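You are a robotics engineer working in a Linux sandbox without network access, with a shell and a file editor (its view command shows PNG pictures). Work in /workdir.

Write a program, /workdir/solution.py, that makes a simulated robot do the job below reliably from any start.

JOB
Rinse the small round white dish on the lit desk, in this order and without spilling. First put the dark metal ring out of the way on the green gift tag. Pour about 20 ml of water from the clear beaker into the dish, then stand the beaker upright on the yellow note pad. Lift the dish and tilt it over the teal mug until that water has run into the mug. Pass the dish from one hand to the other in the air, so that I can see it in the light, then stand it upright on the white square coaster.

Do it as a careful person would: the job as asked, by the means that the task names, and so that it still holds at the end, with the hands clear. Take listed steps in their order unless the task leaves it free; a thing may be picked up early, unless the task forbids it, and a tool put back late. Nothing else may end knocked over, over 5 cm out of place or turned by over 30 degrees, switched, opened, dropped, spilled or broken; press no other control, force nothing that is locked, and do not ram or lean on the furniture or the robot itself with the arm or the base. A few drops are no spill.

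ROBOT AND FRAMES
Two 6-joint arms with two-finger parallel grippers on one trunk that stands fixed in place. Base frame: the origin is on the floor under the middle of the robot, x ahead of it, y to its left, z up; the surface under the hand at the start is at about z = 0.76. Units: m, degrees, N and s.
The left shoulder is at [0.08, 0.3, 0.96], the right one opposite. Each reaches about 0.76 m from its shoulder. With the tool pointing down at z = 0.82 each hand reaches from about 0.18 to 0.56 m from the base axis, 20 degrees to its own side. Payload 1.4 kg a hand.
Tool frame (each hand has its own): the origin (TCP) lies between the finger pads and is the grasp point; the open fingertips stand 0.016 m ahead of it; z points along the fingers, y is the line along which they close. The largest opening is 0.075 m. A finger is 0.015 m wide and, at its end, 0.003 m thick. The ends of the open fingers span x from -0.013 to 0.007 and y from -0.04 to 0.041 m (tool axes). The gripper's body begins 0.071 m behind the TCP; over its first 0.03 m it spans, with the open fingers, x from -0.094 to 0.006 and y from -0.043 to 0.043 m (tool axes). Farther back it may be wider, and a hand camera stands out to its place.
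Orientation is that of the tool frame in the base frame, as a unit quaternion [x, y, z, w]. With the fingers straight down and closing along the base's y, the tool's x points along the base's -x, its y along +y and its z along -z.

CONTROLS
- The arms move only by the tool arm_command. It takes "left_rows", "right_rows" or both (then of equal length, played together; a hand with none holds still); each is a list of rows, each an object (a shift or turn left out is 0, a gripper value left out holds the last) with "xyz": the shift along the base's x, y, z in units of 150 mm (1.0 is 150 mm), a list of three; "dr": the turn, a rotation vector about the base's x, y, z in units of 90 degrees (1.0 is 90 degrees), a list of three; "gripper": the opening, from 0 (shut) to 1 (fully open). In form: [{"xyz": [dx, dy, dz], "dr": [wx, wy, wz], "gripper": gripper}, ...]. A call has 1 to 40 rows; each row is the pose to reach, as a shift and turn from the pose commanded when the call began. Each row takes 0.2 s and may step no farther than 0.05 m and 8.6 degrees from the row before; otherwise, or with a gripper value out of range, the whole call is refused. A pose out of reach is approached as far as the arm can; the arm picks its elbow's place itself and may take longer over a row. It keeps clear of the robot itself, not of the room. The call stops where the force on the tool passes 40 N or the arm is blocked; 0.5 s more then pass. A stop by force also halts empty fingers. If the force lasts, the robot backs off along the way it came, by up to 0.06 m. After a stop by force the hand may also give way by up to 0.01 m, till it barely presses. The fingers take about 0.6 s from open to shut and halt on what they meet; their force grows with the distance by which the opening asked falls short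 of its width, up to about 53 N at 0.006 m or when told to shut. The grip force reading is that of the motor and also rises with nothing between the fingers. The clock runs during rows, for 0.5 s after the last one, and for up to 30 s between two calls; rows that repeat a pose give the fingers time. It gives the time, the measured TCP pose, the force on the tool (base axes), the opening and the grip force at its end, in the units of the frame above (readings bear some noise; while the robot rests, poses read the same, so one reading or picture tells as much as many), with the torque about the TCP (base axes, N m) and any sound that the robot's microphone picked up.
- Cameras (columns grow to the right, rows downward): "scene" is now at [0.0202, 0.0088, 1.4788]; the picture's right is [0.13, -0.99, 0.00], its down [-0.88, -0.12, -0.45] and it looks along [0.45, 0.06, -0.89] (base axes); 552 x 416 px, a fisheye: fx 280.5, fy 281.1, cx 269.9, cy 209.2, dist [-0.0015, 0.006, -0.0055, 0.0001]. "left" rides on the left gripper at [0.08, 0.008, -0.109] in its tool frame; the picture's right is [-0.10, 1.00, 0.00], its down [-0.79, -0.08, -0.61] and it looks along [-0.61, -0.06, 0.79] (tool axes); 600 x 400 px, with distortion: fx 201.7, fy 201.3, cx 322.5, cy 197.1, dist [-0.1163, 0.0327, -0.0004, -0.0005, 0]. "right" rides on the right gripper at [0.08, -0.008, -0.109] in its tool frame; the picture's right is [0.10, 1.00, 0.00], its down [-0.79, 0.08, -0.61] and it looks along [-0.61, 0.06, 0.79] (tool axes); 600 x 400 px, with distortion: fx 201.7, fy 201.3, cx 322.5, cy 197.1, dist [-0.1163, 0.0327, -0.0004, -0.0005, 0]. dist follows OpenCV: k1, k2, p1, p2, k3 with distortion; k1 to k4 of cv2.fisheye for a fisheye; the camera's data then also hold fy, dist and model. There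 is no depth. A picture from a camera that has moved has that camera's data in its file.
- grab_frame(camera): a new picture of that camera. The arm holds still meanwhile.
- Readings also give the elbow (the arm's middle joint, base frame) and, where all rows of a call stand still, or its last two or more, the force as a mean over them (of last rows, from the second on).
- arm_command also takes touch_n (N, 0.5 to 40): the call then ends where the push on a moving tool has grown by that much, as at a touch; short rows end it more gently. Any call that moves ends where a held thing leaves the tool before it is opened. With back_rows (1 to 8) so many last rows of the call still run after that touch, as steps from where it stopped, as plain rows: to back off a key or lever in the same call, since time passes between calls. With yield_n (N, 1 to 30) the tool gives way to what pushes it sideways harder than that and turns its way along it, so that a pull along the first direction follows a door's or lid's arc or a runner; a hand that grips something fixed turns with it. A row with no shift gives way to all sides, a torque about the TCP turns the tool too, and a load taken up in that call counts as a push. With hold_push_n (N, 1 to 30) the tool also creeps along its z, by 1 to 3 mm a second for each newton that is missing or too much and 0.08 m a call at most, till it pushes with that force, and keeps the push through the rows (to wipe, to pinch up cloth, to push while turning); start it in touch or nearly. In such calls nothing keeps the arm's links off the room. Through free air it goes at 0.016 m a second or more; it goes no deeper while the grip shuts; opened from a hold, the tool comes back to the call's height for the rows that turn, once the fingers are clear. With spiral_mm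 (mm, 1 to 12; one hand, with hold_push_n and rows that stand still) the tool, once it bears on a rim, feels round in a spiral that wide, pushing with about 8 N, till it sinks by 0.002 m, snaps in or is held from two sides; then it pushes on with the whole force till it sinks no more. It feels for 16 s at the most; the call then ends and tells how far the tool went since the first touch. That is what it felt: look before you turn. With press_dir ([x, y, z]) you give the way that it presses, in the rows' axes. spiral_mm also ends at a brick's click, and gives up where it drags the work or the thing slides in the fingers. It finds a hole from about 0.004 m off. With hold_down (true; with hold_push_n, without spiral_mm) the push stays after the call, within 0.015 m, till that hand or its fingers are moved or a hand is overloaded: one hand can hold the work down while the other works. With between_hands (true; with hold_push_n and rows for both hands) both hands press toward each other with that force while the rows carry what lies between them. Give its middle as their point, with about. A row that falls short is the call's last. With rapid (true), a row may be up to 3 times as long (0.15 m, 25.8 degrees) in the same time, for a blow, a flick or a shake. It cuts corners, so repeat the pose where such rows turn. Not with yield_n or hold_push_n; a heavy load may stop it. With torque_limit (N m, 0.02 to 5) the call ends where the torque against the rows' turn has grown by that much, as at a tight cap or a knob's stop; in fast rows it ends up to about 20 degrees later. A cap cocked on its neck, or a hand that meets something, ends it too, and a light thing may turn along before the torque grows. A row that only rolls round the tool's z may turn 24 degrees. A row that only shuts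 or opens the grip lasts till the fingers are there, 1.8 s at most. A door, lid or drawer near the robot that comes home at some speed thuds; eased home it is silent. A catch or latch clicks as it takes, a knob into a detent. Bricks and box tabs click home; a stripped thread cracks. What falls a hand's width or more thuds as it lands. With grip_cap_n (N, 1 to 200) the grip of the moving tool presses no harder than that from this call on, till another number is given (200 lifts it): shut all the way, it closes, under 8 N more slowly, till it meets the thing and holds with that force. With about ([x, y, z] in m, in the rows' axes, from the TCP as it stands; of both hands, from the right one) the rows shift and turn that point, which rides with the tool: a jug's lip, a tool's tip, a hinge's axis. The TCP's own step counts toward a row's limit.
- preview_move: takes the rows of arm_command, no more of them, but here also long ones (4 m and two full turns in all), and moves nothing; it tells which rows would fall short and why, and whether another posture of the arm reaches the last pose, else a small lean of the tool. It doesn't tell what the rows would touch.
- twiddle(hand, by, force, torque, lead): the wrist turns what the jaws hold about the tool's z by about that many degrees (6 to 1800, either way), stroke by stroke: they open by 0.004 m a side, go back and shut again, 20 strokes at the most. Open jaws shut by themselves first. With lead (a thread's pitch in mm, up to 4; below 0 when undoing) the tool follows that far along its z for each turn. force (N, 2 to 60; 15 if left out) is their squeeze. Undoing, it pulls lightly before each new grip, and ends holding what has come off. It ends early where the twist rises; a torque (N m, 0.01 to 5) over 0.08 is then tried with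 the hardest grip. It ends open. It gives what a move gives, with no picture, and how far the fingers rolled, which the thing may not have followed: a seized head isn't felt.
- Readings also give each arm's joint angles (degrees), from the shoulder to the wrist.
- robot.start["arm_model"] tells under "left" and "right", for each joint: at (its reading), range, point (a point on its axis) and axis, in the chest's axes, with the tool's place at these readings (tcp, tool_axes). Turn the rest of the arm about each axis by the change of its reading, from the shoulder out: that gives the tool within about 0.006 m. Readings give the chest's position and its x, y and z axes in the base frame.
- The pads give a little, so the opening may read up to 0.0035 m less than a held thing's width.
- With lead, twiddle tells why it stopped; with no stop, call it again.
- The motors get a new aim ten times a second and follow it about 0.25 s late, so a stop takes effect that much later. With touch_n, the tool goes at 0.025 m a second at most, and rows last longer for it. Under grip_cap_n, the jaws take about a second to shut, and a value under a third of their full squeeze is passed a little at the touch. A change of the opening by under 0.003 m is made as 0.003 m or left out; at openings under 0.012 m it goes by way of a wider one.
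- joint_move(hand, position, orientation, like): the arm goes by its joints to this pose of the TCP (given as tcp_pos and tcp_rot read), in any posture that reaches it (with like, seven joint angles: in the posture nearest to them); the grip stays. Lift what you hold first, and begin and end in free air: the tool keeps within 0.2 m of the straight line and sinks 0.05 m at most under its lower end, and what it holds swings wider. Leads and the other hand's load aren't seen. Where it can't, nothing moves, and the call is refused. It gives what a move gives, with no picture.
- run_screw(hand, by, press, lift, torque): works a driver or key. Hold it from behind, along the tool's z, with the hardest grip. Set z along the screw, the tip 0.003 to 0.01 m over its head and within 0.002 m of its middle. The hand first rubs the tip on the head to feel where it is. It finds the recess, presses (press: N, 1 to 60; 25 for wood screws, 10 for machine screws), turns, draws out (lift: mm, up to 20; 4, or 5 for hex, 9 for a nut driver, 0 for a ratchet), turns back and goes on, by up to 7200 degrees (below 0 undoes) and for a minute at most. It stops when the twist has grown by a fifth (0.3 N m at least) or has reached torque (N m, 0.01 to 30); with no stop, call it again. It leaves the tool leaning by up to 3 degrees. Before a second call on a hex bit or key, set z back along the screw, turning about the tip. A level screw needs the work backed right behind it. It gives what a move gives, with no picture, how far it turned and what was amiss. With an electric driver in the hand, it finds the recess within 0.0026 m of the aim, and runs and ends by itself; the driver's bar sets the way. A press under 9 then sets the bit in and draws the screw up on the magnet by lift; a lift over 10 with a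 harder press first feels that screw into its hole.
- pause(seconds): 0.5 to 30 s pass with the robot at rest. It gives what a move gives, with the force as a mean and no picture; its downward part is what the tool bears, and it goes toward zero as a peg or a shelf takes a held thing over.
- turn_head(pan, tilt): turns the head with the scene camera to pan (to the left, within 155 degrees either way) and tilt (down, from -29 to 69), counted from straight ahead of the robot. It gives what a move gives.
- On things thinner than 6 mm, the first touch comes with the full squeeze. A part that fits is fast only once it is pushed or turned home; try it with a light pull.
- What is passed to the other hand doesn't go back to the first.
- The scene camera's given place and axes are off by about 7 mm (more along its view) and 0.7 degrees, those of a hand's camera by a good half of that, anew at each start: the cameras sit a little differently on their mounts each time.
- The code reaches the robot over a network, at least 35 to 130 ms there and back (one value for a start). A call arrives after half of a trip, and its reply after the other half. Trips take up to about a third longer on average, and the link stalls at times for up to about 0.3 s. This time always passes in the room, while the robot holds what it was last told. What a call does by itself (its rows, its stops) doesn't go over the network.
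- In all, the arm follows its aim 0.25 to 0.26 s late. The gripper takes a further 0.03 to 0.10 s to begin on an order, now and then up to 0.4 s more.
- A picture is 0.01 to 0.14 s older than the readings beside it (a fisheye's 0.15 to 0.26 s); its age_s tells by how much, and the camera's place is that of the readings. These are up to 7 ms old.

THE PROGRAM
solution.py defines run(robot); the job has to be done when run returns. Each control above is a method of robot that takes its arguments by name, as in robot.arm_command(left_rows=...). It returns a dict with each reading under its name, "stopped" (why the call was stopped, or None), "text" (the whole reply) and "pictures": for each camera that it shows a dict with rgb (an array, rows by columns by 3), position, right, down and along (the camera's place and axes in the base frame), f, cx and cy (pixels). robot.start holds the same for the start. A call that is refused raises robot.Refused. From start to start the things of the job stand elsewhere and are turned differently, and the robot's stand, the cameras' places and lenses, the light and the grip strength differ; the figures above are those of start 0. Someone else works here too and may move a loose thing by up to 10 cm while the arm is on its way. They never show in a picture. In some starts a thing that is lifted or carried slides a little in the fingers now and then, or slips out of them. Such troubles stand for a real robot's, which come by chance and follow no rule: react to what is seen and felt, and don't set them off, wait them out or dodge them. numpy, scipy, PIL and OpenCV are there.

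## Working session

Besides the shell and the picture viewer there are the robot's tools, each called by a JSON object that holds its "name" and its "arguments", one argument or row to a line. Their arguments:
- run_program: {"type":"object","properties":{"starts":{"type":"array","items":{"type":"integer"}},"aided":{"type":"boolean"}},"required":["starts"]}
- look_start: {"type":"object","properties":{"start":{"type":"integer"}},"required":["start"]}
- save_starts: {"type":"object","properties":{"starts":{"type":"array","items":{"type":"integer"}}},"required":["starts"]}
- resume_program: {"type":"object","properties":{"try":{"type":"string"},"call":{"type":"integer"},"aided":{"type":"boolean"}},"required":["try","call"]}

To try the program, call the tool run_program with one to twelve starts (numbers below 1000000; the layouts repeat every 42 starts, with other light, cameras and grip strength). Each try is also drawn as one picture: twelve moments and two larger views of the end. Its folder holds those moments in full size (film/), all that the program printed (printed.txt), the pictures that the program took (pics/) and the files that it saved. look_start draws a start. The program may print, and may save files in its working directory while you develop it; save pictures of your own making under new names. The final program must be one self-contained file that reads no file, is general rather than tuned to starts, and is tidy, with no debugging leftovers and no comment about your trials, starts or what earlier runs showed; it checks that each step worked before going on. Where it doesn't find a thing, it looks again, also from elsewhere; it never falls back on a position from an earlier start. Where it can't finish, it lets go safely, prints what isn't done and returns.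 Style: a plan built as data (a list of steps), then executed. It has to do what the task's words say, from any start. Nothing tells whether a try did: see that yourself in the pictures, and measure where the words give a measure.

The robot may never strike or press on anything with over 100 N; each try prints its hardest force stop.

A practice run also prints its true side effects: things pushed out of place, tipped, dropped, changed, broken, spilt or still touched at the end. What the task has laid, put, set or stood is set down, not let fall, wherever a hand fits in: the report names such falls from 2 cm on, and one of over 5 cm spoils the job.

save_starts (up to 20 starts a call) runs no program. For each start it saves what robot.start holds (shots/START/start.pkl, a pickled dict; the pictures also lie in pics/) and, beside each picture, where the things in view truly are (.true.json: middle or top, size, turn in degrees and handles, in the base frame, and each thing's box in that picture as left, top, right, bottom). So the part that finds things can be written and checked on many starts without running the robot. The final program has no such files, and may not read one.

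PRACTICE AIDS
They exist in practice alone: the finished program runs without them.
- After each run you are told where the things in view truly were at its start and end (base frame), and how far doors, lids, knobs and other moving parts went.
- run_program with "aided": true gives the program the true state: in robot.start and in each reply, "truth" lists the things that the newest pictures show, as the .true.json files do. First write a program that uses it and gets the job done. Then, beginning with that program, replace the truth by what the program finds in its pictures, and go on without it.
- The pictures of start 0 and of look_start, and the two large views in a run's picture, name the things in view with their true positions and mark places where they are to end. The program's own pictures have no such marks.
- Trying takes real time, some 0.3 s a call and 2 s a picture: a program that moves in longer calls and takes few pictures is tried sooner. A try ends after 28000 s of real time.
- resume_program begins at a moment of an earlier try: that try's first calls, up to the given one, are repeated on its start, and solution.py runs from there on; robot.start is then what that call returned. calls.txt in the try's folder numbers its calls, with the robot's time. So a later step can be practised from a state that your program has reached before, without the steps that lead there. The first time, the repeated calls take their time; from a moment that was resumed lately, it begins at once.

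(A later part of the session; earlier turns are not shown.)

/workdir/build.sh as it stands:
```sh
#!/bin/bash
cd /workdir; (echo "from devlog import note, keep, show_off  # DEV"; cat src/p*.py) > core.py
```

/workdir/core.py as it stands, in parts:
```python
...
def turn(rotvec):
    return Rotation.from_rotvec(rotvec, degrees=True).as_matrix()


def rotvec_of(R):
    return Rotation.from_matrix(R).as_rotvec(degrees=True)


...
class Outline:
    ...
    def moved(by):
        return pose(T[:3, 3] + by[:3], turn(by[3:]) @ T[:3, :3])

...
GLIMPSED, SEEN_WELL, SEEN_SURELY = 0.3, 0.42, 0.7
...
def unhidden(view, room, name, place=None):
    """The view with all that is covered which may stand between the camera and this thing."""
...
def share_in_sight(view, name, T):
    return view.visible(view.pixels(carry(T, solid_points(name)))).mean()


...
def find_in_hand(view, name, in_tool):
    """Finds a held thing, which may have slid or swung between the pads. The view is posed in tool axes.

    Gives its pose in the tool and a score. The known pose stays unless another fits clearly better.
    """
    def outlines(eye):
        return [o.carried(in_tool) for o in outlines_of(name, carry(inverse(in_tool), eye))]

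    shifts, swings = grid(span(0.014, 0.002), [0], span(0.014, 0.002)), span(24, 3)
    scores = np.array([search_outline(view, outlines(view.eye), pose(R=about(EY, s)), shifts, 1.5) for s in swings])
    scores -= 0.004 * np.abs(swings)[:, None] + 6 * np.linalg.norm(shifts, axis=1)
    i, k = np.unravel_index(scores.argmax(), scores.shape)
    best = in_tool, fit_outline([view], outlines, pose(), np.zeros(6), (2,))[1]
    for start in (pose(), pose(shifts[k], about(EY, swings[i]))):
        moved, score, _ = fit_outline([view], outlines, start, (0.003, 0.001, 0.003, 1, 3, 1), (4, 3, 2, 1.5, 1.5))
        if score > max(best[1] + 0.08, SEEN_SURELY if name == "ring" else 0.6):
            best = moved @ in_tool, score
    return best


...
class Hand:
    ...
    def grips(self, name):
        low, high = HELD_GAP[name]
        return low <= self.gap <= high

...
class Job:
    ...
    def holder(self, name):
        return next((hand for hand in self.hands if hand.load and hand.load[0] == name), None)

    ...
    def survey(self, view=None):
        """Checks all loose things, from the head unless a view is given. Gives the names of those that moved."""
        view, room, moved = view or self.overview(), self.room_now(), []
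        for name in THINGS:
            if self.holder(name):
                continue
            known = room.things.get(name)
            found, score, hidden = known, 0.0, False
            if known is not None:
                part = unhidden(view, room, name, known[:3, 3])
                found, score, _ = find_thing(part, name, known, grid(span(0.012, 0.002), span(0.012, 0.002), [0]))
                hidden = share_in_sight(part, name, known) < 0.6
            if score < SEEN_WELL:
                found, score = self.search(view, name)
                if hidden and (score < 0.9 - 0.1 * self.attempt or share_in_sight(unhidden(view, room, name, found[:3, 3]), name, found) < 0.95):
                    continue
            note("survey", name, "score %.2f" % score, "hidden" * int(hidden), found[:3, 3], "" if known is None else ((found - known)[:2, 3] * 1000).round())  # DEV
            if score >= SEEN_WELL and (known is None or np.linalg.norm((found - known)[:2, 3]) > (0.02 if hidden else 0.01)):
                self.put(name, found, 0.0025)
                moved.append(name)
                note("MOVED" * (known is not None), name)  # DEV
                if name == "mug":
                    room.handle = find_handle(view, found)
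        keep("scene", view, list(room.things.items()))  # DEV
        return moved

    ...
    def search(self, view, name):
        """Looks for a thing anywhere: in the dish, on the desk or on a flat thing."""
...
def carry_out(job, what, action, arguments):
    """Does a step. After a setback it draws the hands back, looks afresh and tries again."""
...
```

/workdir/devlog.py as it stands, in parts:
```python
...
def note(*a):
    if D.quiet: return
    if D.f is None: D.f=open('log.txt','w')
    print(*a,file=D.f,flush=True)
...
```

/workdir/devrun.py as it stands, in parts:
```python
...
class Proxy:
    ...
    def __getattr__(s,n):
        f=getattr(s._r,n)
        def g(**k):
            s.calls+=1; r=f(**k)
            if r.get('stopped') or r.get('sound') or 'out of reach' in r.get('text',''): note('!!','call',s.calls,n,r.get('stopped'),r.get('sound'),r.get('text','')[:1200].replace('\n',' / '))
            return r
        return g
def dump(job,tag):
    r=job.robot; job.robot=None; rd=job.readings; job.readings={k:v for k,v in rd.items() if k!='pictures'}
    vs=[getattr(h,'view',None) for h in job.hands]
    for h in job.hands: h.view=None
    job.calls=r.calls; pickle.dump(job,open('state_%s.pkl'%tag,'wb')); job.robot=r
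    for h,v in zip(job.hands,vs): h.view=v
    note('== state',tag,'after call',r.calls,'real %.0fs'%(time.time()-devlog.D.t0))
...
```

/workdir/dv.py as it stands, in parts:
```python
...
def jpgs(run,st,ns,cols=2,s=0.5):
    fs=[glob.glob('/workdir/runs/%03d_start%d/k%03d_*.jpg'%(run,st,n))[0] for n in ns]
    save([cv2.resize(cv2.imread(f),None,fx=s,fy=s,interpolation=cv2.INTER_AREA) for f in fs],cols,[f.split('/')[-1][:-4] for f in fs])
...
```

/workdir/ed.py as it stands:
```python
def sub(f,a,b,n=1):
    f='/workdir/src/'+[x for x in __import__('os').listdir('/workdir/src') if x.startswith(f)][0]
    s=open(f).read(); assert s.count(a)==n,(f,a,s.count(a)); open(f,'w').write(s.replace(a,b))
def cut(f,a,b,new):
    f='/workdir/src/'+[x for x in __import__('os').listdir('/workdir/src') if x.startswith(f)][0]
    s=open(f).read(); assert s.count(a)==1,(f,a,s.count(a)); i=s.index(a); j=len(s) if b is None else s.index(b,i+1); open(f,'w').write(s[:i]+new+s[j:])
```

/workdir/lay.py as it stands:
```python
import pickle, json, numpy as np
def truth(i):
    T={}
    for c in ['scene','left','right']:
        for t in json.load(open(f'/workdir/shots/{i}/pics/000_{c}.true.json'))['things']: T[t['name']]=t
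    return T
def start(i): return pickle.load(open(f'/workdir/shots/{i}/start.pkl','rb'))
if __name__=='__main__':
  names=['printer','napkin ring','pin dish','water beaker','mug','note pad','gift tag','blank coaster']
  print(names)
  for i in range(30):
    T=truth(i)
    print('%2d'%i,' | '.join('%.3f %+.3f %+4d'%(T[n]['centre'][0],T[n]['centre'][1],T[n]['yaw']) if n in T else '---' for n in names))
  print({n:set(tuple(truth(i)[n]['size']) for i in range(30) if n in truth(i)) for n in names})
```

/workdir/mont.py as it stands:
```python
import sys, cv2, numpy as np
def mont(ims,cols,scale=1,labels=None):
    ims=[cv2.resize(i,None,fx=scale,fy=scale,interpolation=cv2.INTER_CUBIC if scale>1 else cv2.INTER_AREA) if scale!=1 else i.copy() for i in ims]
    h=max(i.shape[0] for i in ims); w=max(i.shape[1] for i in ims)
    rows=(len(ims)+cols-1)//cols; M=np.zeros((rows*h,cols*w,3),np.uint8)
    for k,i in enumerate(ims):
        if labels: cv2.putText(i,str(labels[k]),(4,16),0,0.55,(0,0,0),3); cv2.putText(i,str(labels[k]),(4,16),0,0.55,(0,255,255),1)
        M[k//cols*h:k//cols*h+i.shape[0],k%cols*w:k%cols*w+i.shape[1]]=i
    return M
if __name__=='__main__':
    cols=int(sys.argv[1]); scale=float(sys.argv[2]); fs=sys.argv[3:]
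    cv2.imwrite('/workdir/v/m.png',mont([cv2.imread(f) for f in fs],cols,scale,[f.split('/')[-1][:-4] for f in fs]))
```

```bash
cd /workdir && python - <<'P'
import glob,re,numpy as np
for f in sorted(glob.glob('runs/0[12][0-9]_*/log.txt')):
    for l in open(f):
        m=re.match(r'held (\w+) (\w+) score ([\d.]+) moved \[(.*?)\] \[(.*?)\] gap ([\d.]+)',l)
        if m:
            s=np.array(m[4].split(),float); r=np.array(m[5].split(),float)
            if np.linalg.norm(s)>5 or np.linalg.norm(r)>7: print(f.split('/')[1],l.strip())
P
ls runs; ls runs/028_start23 | head -100 | tr '\n' ' '; cat runs/028_start23/printed.txt
```

```text
010_start8 held right dish score 0.59 moved [  7.5  -0.4 -11.5] [ 0.4 -2.8 -0.3] gap 0.0022
016_start11 held left dish score 0.84 moved [ 0.2 -0.7  2.3] [  1.8 -10.5  -0.2] gap 0.0022
016_start22 held left ring score 0.60 moved [ 1.2 -0.1  1.2] [ 0.1 -8.  -0. ] gap 0.0347
017_start13 held left ring score 0.60 moved [1.3 0.  1.4] [ 0.1 -9.1 -0.1] gap 0.0343
017_start13 held left ring score 1.00 moved [-5.1 -0.3 -0.3] [ 0.1 -7.8 -0. ] gap 0.0333
017_start2 held right dish score 0.94 moved [-1.2  0.5  4.2] [-2.  -8.5  0.1] gap 0.004
017_start2 held left dish score 0.98 moved [-0.2  3.1  5.2] [-0.9 -2.6  0.2] gap 0.0034
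017_start22 held left ring score 0.58 moved [ 1.4 -0.   1.1] [ 0.1 -8.1 -0. ] gap 0.0332
022_start10 held left dish score 0.69 moved [ 2.4 -0.2  8.3] [0.3 2.6 0. ] gap 0.002
022_start14 held left dish score 0.91 moved [4.3 0.8 5. ] [ 0.4  2.4 -0.3] gap 0.002
022_start4 held left dish score 0.75 moved [-1.4  0.1  0.8] [ 1.4 -9.5 -0.5] gap 0.0024
022_start7 held left dish score 0.95 moved [2.  0.1 6. ] [ 0.1  1.1 -0.3] gap 0.0019
022_start9 held right dish score 0.78 moved [-2.  -0.1  3.8] [-0.9 -8.6  0.2] gap 0.004
025_start11 held left dish score 0.87 moved [ 1.1 -0.4  0.9] [ 1.9 -8.9 -0.5] gap 0.0022
026_start12 held right dish score 0.93 moved [-3.   0.4  4.3] [ -1.6 -10.6   0.2] gap 0.0047
026_start15 held right dish score 0.76 moved [-0.2  0.3 -1.2] [ -2.3 -11.9   0.9] gap 0.0025
026_start15 held right dish score 0.61 moved [ 11.9   0.1 -11.4] [-0.7  5.4  0.4] gap 0.0023
026_start16 held right dish score 0.90 moved [-1.5  0.5  2.2] [-2. -9.  0.] gap 0.0021
026_start2 held right dish score 1.00 moved [-3.   1.   1.4] [-3.  -7.9 -0.3] gap 0.0053
026_start5 held left dish score 0.91 moved [-2.8 -0.7  5.6] [ 0.9 -7.9 -0.8] gap 0.0047
028_start19 held left dish score 0.75 moved [-0.2 -0.5  3. ] [ 1.9 -9.8  0. ] gap 0.0031
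028_start20 held left dish score 0.68 moved [-4.2 -0.5  7.8] [ 1.7 -7.7 -0.8] gap 0.0027
028_start23 held left dish score 0.64 moved [ 1.2 -0.3  5.4] [ 0.8  4.3 -0.4] gap 0.0023
028_start26 held right dish score 0.94 moved [-1.4  1.1  1. ] [-2.9 -7.5 -0.4] gap 0.0049
028_start28 held left beaker score 0.92 moved [-2.5 -0.1  5.4] [ 0. -4. -0.] gap 0.0664
003_start0
004_start0
005_start13
005_start4
005_start8
006_start2
007_start2
008_start2
009_start2
010_start0
010_start3
010_start8
011_start8
012_start8
013_start3
014_start3
015_start3
016_start11
016_start22
016_start3
016_start8
017_start1
017_start10
017_start13
017_start14
017_start2
017_start22
017_start5
017_start6
018_start1
019_start1
020_start1
021_start0
022_start1
022_start10
022_start13
022_start14
022_start4
022_start6
022_start7
022_start9
023_start10
024_start10
025_start10
025_start11
026_start12
026_start15
026_start16
026_start17
026_start2
026_start3
026_start5
026_start8
027_start12
028_start18
028_start19
028_start20
028_start21
028_start22
028_start23
028_start24
028_start25
028_start26
028_start27
028_start28
028_start29
calls.txt film film.png k001_scene.jpg k001_scene.pkl k002_scene.jpg k002_scene.pkl k003_left_dish.jpg k003_left_dish.pkl k004_left_dish.jpg k004_left_dish.pkl k005_left_dish.jpg k005_left_dish.pkl k006_scene.jpg k006_scene.pkl k007_right_dish.jpg k007_right_dish.pkl k008_right_dish.jpg k008_right_dish.pkl k009_right_dish.jpg k009_right_dish.pkl k010_scene.jpg k010_scene.pkl k011_left_dish.jpg k011_left_dish.pkl k012_left_ring.jpg k012_left_ring.pkl k013_left_dish.jpg k013_left_dish.pkl k014_left_ring.jpg k014_left_ring.pkl k015_left_held.jpg k015_left_held.pkl k016_scene.jpg k016_scene.pkl k017_left_held.jpg k017_left_held.pkl k018_left_tag.jpg k018_left_tag.pkl k019_left_held.jpg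 k019_left_held.pkl k020_left_tag.jpg k020_left_tag.pkl k021_left_ring.jpg k021_left_ring.pkl k022_scene.jpg k022_scene.pkl k023_scene.jpg k023_scene.pkl k024_left_beaker.jpg k024_left_beaker.pkl k025_left_beaker.jpg k025_left_beaker.pkl k026_left_beaker.jpg k026_left_beaker.pkl k027_scene.jpg k027_scene.pkl k028_scene.jpg k028_scene.pkl k029_left_beaker.jpg k029_left_beaker.pkl k030_left_beaker.jpg k030_left_beaker.pkl k031_left_held.jpg k031_left_held.pkl k032_left_held.jpg k032_left_held.pkl k033_scene.jpg k033_scene.pkl k034_left_held.jpg k034_left_held.pkl k035_left_dish.jpg k035_left_dish.pkl k036_gauge.jpg k036_gauge.pkl k037_left_dish.jpg k037_left_dish.pkl k038_left_held.jpg k038_left_held.pkl k039_left_dish.jpg k039_left_dish.pkl k040_gauge.jpg k040_gauge.pkl k041_left_dish.jpg k041_left_dish.pkl k042_left_held.jpg k042_left_held.pkl k043_left_dish.jpg k043_left_dish.pkl k044_left_held.jpg k044_left_held.pkl k045_left_dish.jpg k045_left_dish.pkl k046_gauge.jpg k046_gauge.pkl k047_left_dish.jpg k047_left_dish.pkl k048_left_held.jpg k048_left_held.pkl k049_left_dish.jpg Setback in 'pour 20 ml into the dish': the beaker is not where it was.
```

```bash
cd /workdir && grep -nE "^held|=====|  > .*held|SETBACK" runs/026_start15/log.txt | tail -42; cat dv.py
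```

```text
153:===== 4 pour 20 ml into the dish
186:  > k026_left_held
187:held left beaker score 0.86 moved [-0.9  0.   1.3] [ 0.1 -0.7 -0.2] gap 0.067
189:  > k027_left_held
190:held left beaker score 0.84 moved [0. 0. 0.] [0. 0. 0.] gap 0.067
201:  > k029_left_held
202:held left beaker score 0.70 moved [0. 0. 0.] [0. 0. 0.] gap 0.067
213:  > k033_left_held
214:held left beaker score 0.75 moved [0. 0. 0.] [0. 0. 0.] gap 0.067
224:  > k037_left_held
225:held left beaker score 0.95 moved [-0.7 -0.4  1.8] [ 0.1 -1.6 -0.2] gap 0.0664
236:  > k039_left_held
237:held left beaker score 0.71 moved [0. 0. 0.] [0. 0. 0.] gap 0.0664
248:  > k043_left_held
249:held left beaker score 0.92 moved [-1.1  0.1  2.2] [-0.1 -1.9  0.1] gap 0.0664
259:  > k045_left_held
260:held left beaker score 0.72 moved [0. 0. 0.] [0. 0. 0.] gap 0.0664
271:===== 5 stand the beaker on the note pad
281:  > k050_left_held
282:held left beaker score 0.82 moved [ 0.2 -0.2  0.3] [ 0.1 -0.3 -0.1] gap 0.0664
287:  > k052_left_held
288:held left beaker score 0.88 moved [0. 0. 0.] [0. 0. 0.] gap 0.0664
312:===== 6 empty the dish into the mug
358:  > k060_right_held
359:held right dish score 0.76 moved [-0.2  0.3 -1.2] [ -2.3 -11.9   0.9] gap 0.0025
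370:  > k062_right_held
371:held right dish score 0.98 moved [-0.2  0.1  1.1] [-1.2  0.5  0.3] gap 0.0025
376:  > k064_right_held
377:held right dish score 0.99 moved [0. 0. 0.] [0. 0. 0.] gap 0.0025
383:  > k066_right_held
384:held right dish score 0.95 moved [0. 0. 0.] [0. 0. 0.] gap 0.0023
388:===== 7 pass the dish to the other hand
399:  > k068_right_held
400:held right dish score 0.61 moved [ 11.9   0.1 -11.4] [-0.7  5.4  0.4] gap 0.0023
418:  > k071_left_held
419:held left dish score 0.93 moved [-0.8  1.6  1.6] [ 0.3 -5.1  0.8] gap 0.0043
424:===== 8 stand the dish on the coaster
435:  > k073_left_held
436:held left dish score 0.94 moved [0. 0. 0.] [0. 0. 0.] gap 0.0043
441:  > k075_left_held
442:held left dish score 0.95 moved [0. 0. 0.] [0. 0. 0.] gap 0.0043
466:===== 9 check that everything stands in its place
from core import *
import core, pickle, glob, json
from mont import mont
from lay import start, truth
np.set_printoptions(precision=4,suppress=True,linewidth=200)
NAMES={'ring':'napkin ring','dish':'pin dish','beaker':'water beaker','mug':'mug','tag':'gift tag','pad':'note pad','coaster':'blank coaster'}
def tpose(t): return pose([t['centre'][0],t['centre'][1],t['foot_top_z'][0]],turn(UP*t['yaw']))
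def nominal_mount(h):
    s=1 if h=='left' else -1
    A=np.array([[-.0975*s,.9952,0],[0,0,0],[-.609,-.0597*s,.791]]); A[1]=np.cross(A[2],A[0])
    return pose([.08,.008*s,-.1091],Rotation.from_matrix(A.T).as_matrix())
def calib(pics,h,gap=.075):
    vs=[View(p) for p in pics]
    for v in vs: v.pose=nominal_mount(h)
    o=finger_outlines(h,gap); G=grid(*[span(.012,.0015)]*3); sc=sum(search_outline(v,o,np.eye(4),G) for v in vs)
    T,q,_=fit_outline(vs,lambda e:o,pose(G[sc.argmax()]),[.004]*3+[.3]*3); return inverse(T)@nominal_mount(h),q
def show(v,items,s=2,crop=None,gamma=False,mask=False):
    im=v.rgb[:,:,::-1].copy()
    if gamma: im=np.uint8(np.sqrt(im/255)*255)
    if mask: im[v.clear==0]=im[v.clear==0]*[.6,.6,.6]+[70,0,0]
    x0,y0=0,0
    if crop is not None: x0,y0,w,h=[int(c) for c in crop]; x0=min(max(x0,0),im.shape[1]-w); y0=min(max(y0,0),im.shape[0]-h); im=im[y0:y0+h,x0:x0+w]
    b=cv2.resize(im,None,fx=s,fy=s,interpolation=cv2.INTER_CUBIC)
    for it in items:
        n,T=it[:2]; col=it[2] if len(it)>2 else (255,0,255)
        for o in (outlines_of(n,carry(inverse(T),v.eye)) if isinstance(n,str) else n):
            for u in o.drawn(v,T)[0]: cv2.circle(b,tuple(np.int32(np.clip(((u-[x0,y0])+.5)*s*8,-1e5,1e5))),8,col,-1,cv2.LINE_AA,3)
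    return b
def save(ims,cols,labels=None): cv2.imwrite('/workdir/v/m.png',mont(ims,cols,1,labels))
def load(run,n): return pickle.load(open(glob.glob('/workdir/runs/%03d_*/s%02d_*.pkl'%(run,n))[0],'rb'))
def kload(run,n):
    d=pickle.load(open(glob.glob('/workdir/runs/%03d_*/k%03d_*.pkl'%(run,n))[0],'rb')); v=View.__new__(View); v.__dict__.update(d['view']); v.log=np.log(v.rgb.astype(np.float32)+12); d['view']=v; return d
def zoom(v,c,w,h,s,flip=True,stretch=None,items=()):
    im=show(v,items,s,(c[0]-w//2,c[1]-h//2,w,h))
    if stretch: lo,hi=stretch; im=np.uint8(np.clip((im.astype(float)-lo)*255/(hi-lo),0,255))
    return im[::-1,::-1].copy() if flip else im
def kl(run,st,n):
    d=pickle.load(open(glob.glob('/workdir/runs/%03d_start%d/k%03d_*.pkl'%(run,st,n))[0],'rb')); v=View.__new__(View); v.__dict__.update(d['view']); v.log=np.log(v.rgb.astype(np.float32)+12); d['view']=v; return d
def jpgs(run,st,ns,cols=2,s=0.5):
    fs=[glob.glob('/workdir/runs/%03d_start%d/k%03d_*.jpg'%(run,st,n))[0] for n in ns]
    save([cv2.resize(cv2.imread(f),None,fx=s,fy=s,interpolation=cv2.INTER_AREA) for f in fs],cols,[f.split('/')[-1][:-4] for f in fs])
def topdown(v,centre,heading,z=DESK_Z,half=.13,res=.0005,gain=1):
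    a=span(half,res); P=grid(a,a); h=heading_vec(heading); l=np.cross(UP,h)
    W=vec(*centre[:2],z)+P[:,1:2]*h-P[:,:1]*l
    im=v.sample(v.rgb,v.pixels(W)).reshape(len(a),len(a),3)[:,:,::-1].copy(); im=np.uint8(np.clip(im*float(gain),0,255)); n=len(a)//2
    for k in range(-12,13): cv2.line(im,(n+int(k*.01/res),n-3-3*(k%5==0)),(n+int(k*.01/res),n+3+3*(k%5==0)),(255,0,0),1)
    return im
def plot(curves,x,w=1000,h=220,lo=0,hi=1.6,title=''):
    im=np.full((h,w,3),255,np.uint8); cols=[(200,0,0),(0,150,0),(0,0,220),(0,150,200),(200,0,200),(100,100,100),(0,0,0),(200,200,0)]
    X=(x-x[0])/(x[-1]-x[0])*(w-1)
    for t in np.arange(np.ceil(x[0]/10)*10,x[-1],10): u=int((t-x[0])/(x[-1]-x[0])*(w-1)); cv2.line(im,(u,0),(u,h),(220,220,220)); cv2.putText(im,'%d'%t,(u,h-3),0,.35,(0,0,0))
    for i,(l,c) in enumerate(curves):
        cv2.polylines(im,[np.int32(np.c_[X,h-(c-lo)/(hi-lo)*h])],False,cols[i%8],1,cv2.LINE_AA); cv2.putText(im,l,(5,26+12*i),0,.38,cols[i%8])
    cv2.putText(im,title,(5,12),0,.45,(0,0,0)); return im
```

```bash
cd /workdir && sed -n 388,424p runs/026_start15/log.txt; python -c "
from dv import *
jpgs(26,15,[66,68,69,70],2,0.6)"
```

```text
===== 7 pass the dish to the other hand
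survey mug score 0.77  [ 0.4821 -0.1476  0.76  ] [-1. -2.]
survey beaker score 0.92  [0.559  0.1171 0.772 ] [4. 2.]
survey ring score 0.91  [ 0.6808 -0.0415  0.761 ] [-2. -0.]
survey pad score 1.05  [0.5525 0.12   0.76  ] [-3.  2.]
survey tag score 1.00  [ 0.6849 -0.0431  0.76  ] [ 0. -1.]
survey coaster score 0.90  [ 0.5884 -0.0671  0.76  ] [0. 1.]
  > k067_scene
plan passing right 1.63
path right free 0.015
drive right 205.6 to [ 0.4703 -0.0355  0.938 ] off [0.8 0.2 1.2] [ 0.1  0.2 -0.2] bias [-0.03  0.07  0.27 -0.27 -0.15  0.01] gap 0.0023
  > k068_right_held
held right dish score 0.61 moved [ 11.9   0.1 -11.4] [-0.7  5.4  0.4] gap 0.0023
look right turn [ 0.21 -0.21 -0.1 ] sd [0.21 0.21 0.17] doubt 0.6 True
drive right 209.8 to [ 0.4783 -0.0272  0.9318] off [ 0.  -0.8 -3.8] [-0.2  0.8  0. ] bias [ 0.03 -0.49  0.79 -0.78 -0.09  0.1 ] gap 0.0023
drive right 211.3 to [ 0.4783 -0.0272  0.9318] off [-0.3 -0.7 -3.9] [-0.   0.2  0.1] bias [ 0.03 -0.57  0.4  -0.49 -0.09  0.21] gap 0.0023
path left free 0.042
drive left 214.7 to [0.4348 0.0622 1.013 ] off [-0.8  0.1 -2.8] [0.3 0.5 0.2] bias [ 0.2   0.3  -0.41  0.18 -0.    0.18] gap 0.036
look left turn [0.07 0.09 0.17] sd [0.29 0.19 0.12] doubt 0.6 True
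  > k069_left_dish
spot left dish score 0.90 off [ 7.4  9.8 -4.1] sd [0.5 0.8 1. ]
drive left 218.1 to [0.4424 0.0652 0.9516] off [-1.1 -1.6 -2.6] [ 0.1  0.5 -0. ] bias [ 0.07  0.14 -0.51  0.26 -0.    0.01] gap 0.036
look left turn [-0.12 -0.   -0.22] sd [0.3  0.23 0.12] doubt 0.6 True
  > k070_left_dish
spot left dish score 0.46 off [ 2.8 -0.3 -5.1] sd [0.5 0.8 0.8]
drive left 219.9 to [0.444  0.065  0.9485] off [ 0.4 -0.5  0.3] [-0.2  0.2  0. ] bias [ 0.08  0.02 -0.35  0.19 -0.   -0.04] gap 0.036
drive left 222.3 to [0.4453 0.0448 0.9264] off [0.6 0.8 2.1] [-0.5  0.1 -0.2] bias [ 0.08  0.02 -0.35  0.19 -0.   -0.04] gap 0.036
grip left 0 -> 0.0045 60.4 [0.4464 0.0441 0.9288] [-1.6, 1.1, 1.4]
grip right 0.02 -> 0.0203 0.0 [ 0.4777 -0.0272  0.9293] [0.3, 0.5, -1.0]
drive right 227.7 to [ 0.4761 -0.053   1.0098] off [0.7 0.  3.5] [ 0.2 -0.9 -0.1] bias [ 0.04  0.06 -0.32  0.16 -0.12  0.18] gap 0.0364
  > k071_left_held
held left dish score 0.93 moved [-0.8  1.6  1.6] [ 0.3 -5.1  0.8] gap 0.0043
look left turn [-0.11  0.13  0.27] sd [0.3  0.19 0.12] doubt 0.6 True
path right free 0.010
drive right 233.1 to [ 0.29 -0.37  0.97] off [1.6 0.4 0.5] [0.1 0.1 0.1] bias [-0.08 -0.21 -0.08  0.13 -0.12  0.08] gap 0.0364
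== state 7 after call 125 real 419s
===== 8 stand the dish on the coaster
```

View /workdir/v/m.png

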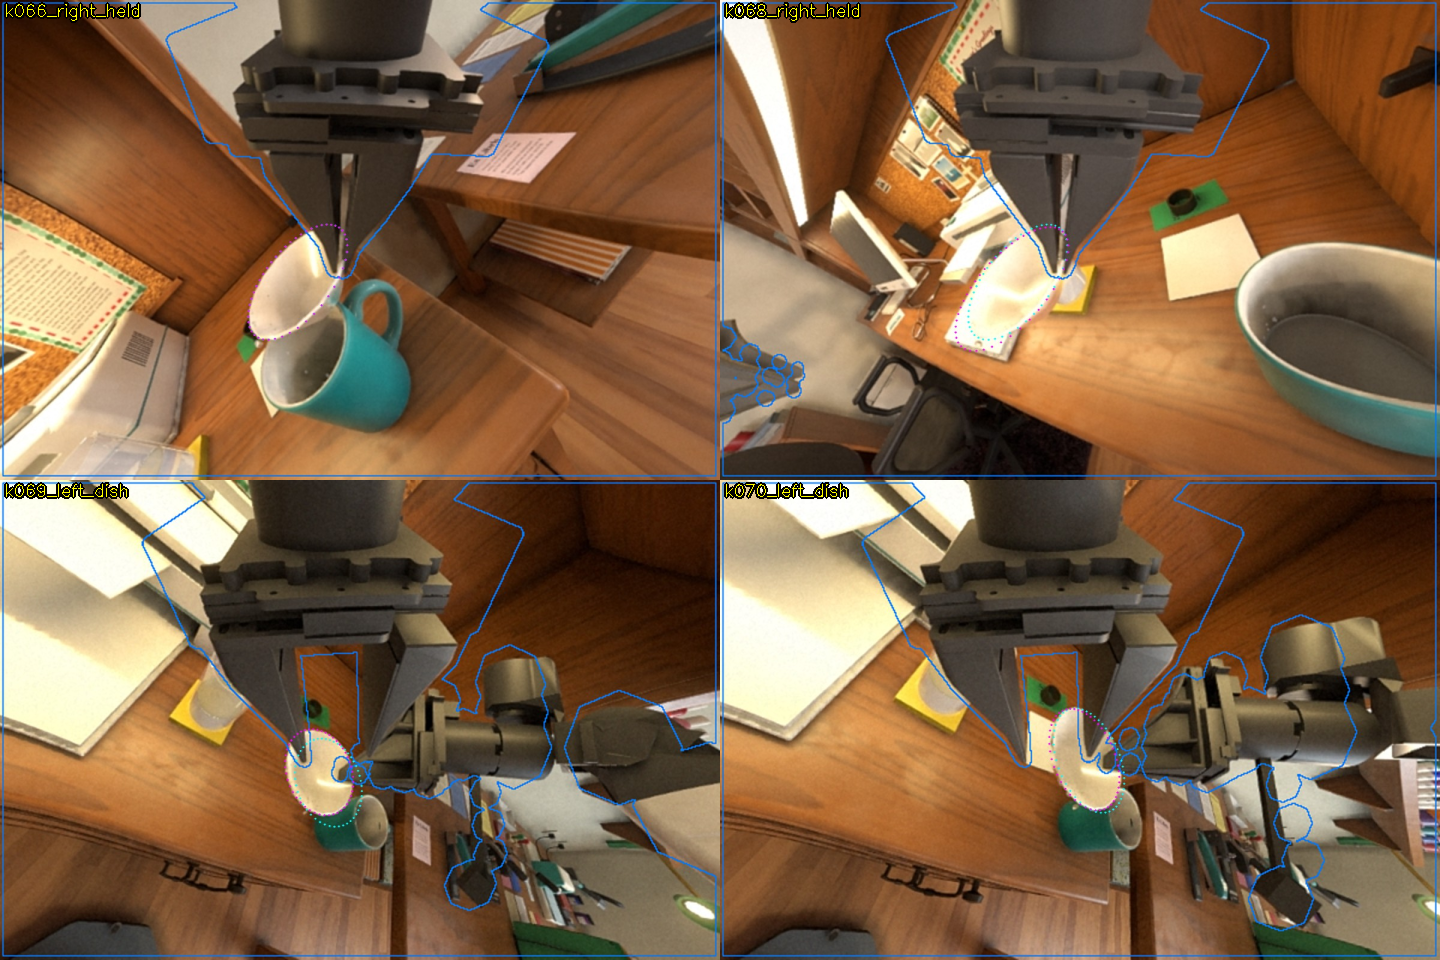

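```bash
cd /workdir && python - <<'P'
from ed import *
sub('p5','''        if score > max(best[1] + 0.08, SEEN_SURELY if name == "ring" else 0.6):
''','''        if score - 20 * max(np.linalg.norm(moved[:3, 3]) - 0.009, 0) > max(best[1] + 0.08, SEEN_SURELY if name == "ring" else 0.6):
''')
sub('p7','''                found, score = self.search(view, name)
                if hidden and (score < 0.9 - 0.1 * self.attempt or share_in_sight(unhidden(view, room, name, found[:3, 3]), name, found) < 0.95):
                    continue
''','''                found, score = self.search(view, name)
            if hidden and (score < 0.9 - 0.1 * self.attempt or share_in_sight(unhidden(view, room, name, found[:3, 3]), name, found) < 0.95):
                continue
''')
P
./build.sh
cat >> devrun.py <<'P'

class Faulty(Proxy):
    """Dev only: lets the victim go once, to rehearse the recovery."""
    def arm_command(s,**k):
        real=Proxy.__getattr__(s,'arm_command'); job=s.job; f=s.faults[0] if s.faults else None
        h=f and job.holder(f['name'])
        if h and f'{h.name}_rows' in k and f.get('cond',lambda j:True)(job) and not (f['name']=='dish' and all(x.grips('dish') for x in job.hands)):
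            key=f'{h.name}_rows'; rows=k[key]
            if np.linalg.norm(rows[-1]['xyz'])>.05:
                f['when']-=1
                if f['when']==0:
                    s.faults.pop(0); m=max(1,int(len(rows)*f['frac']))
                    real(**{key:rows[:m]})
                    real(**{key:[{'gripper':min(1,(h.gap+f.get('open',.012))/.075)}]*4})
                    r=dict(real(**{key:[{'gripper':0}]*2}))
                    note('INJECTED',f['name'],'gap',r[h.name+'_finger_gap'],r[h.name+'_tcp_pos'])
                    if r[h.name+'_finger_gap']<.001 or f['name']=='ring' and r[h.name+'_finger_gap']<.02: r['stopped']='the held thing left the tool'; return r
                    d=np.array(rows[m-1]['xyz']); R=core.turn(np.array(rows[m-1]['dr'])*90)
                    rest=[dict(x,xyz=(np.array(x['xyz'])-d).tolist(),dr=(core.rotvec_of(core.turn(np.array(x['dr'])*90)@R.T)/90).tolist()) for x in rows[m:]]
                    return real(**{key:rest}) if rest else r
        return real(**k)
def play_faulty(robot,faults,last=99):
    p=Faulty(robot); p.faults=faults; job=p.job=core.Job(p); note('FAULTS',[{k:v for k,v in f.items() if k!='cond'} for f in faults])
    for i,st in list(enumerate(core.PLAN))[:last+1]:
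        note('=====',i,st[0])
        try: ok=core.carry_out(job,*st)
        except Exception: note(traceback.format_exc()); print('crash in',st[0]); return
        if not ok: print('gave up',st[0]); core.carry_out(job,'let go',core.give_up,()); return
        dump(job,str(i))
P
cat > solution.py <<'P'
import sys; sys.path.insert(0,'/workdir')
from devrun import *
import os
def run(robot):
    g=np.random.default_rng(int.from_bytes(os.urandom(4),'big'))
    play_faulty(robot,[dict(name='ring',when=int(g.choice([1,2,2])),frac=g.uniform(.5,.95)),
                       dict(name='beaker',when=1,frac=g.uniform(.35,.6)),
                       dict(name='dish',when=1,frac=g.uniform(.4,.6),open=.02)])
P
```

```text
(no output)
```

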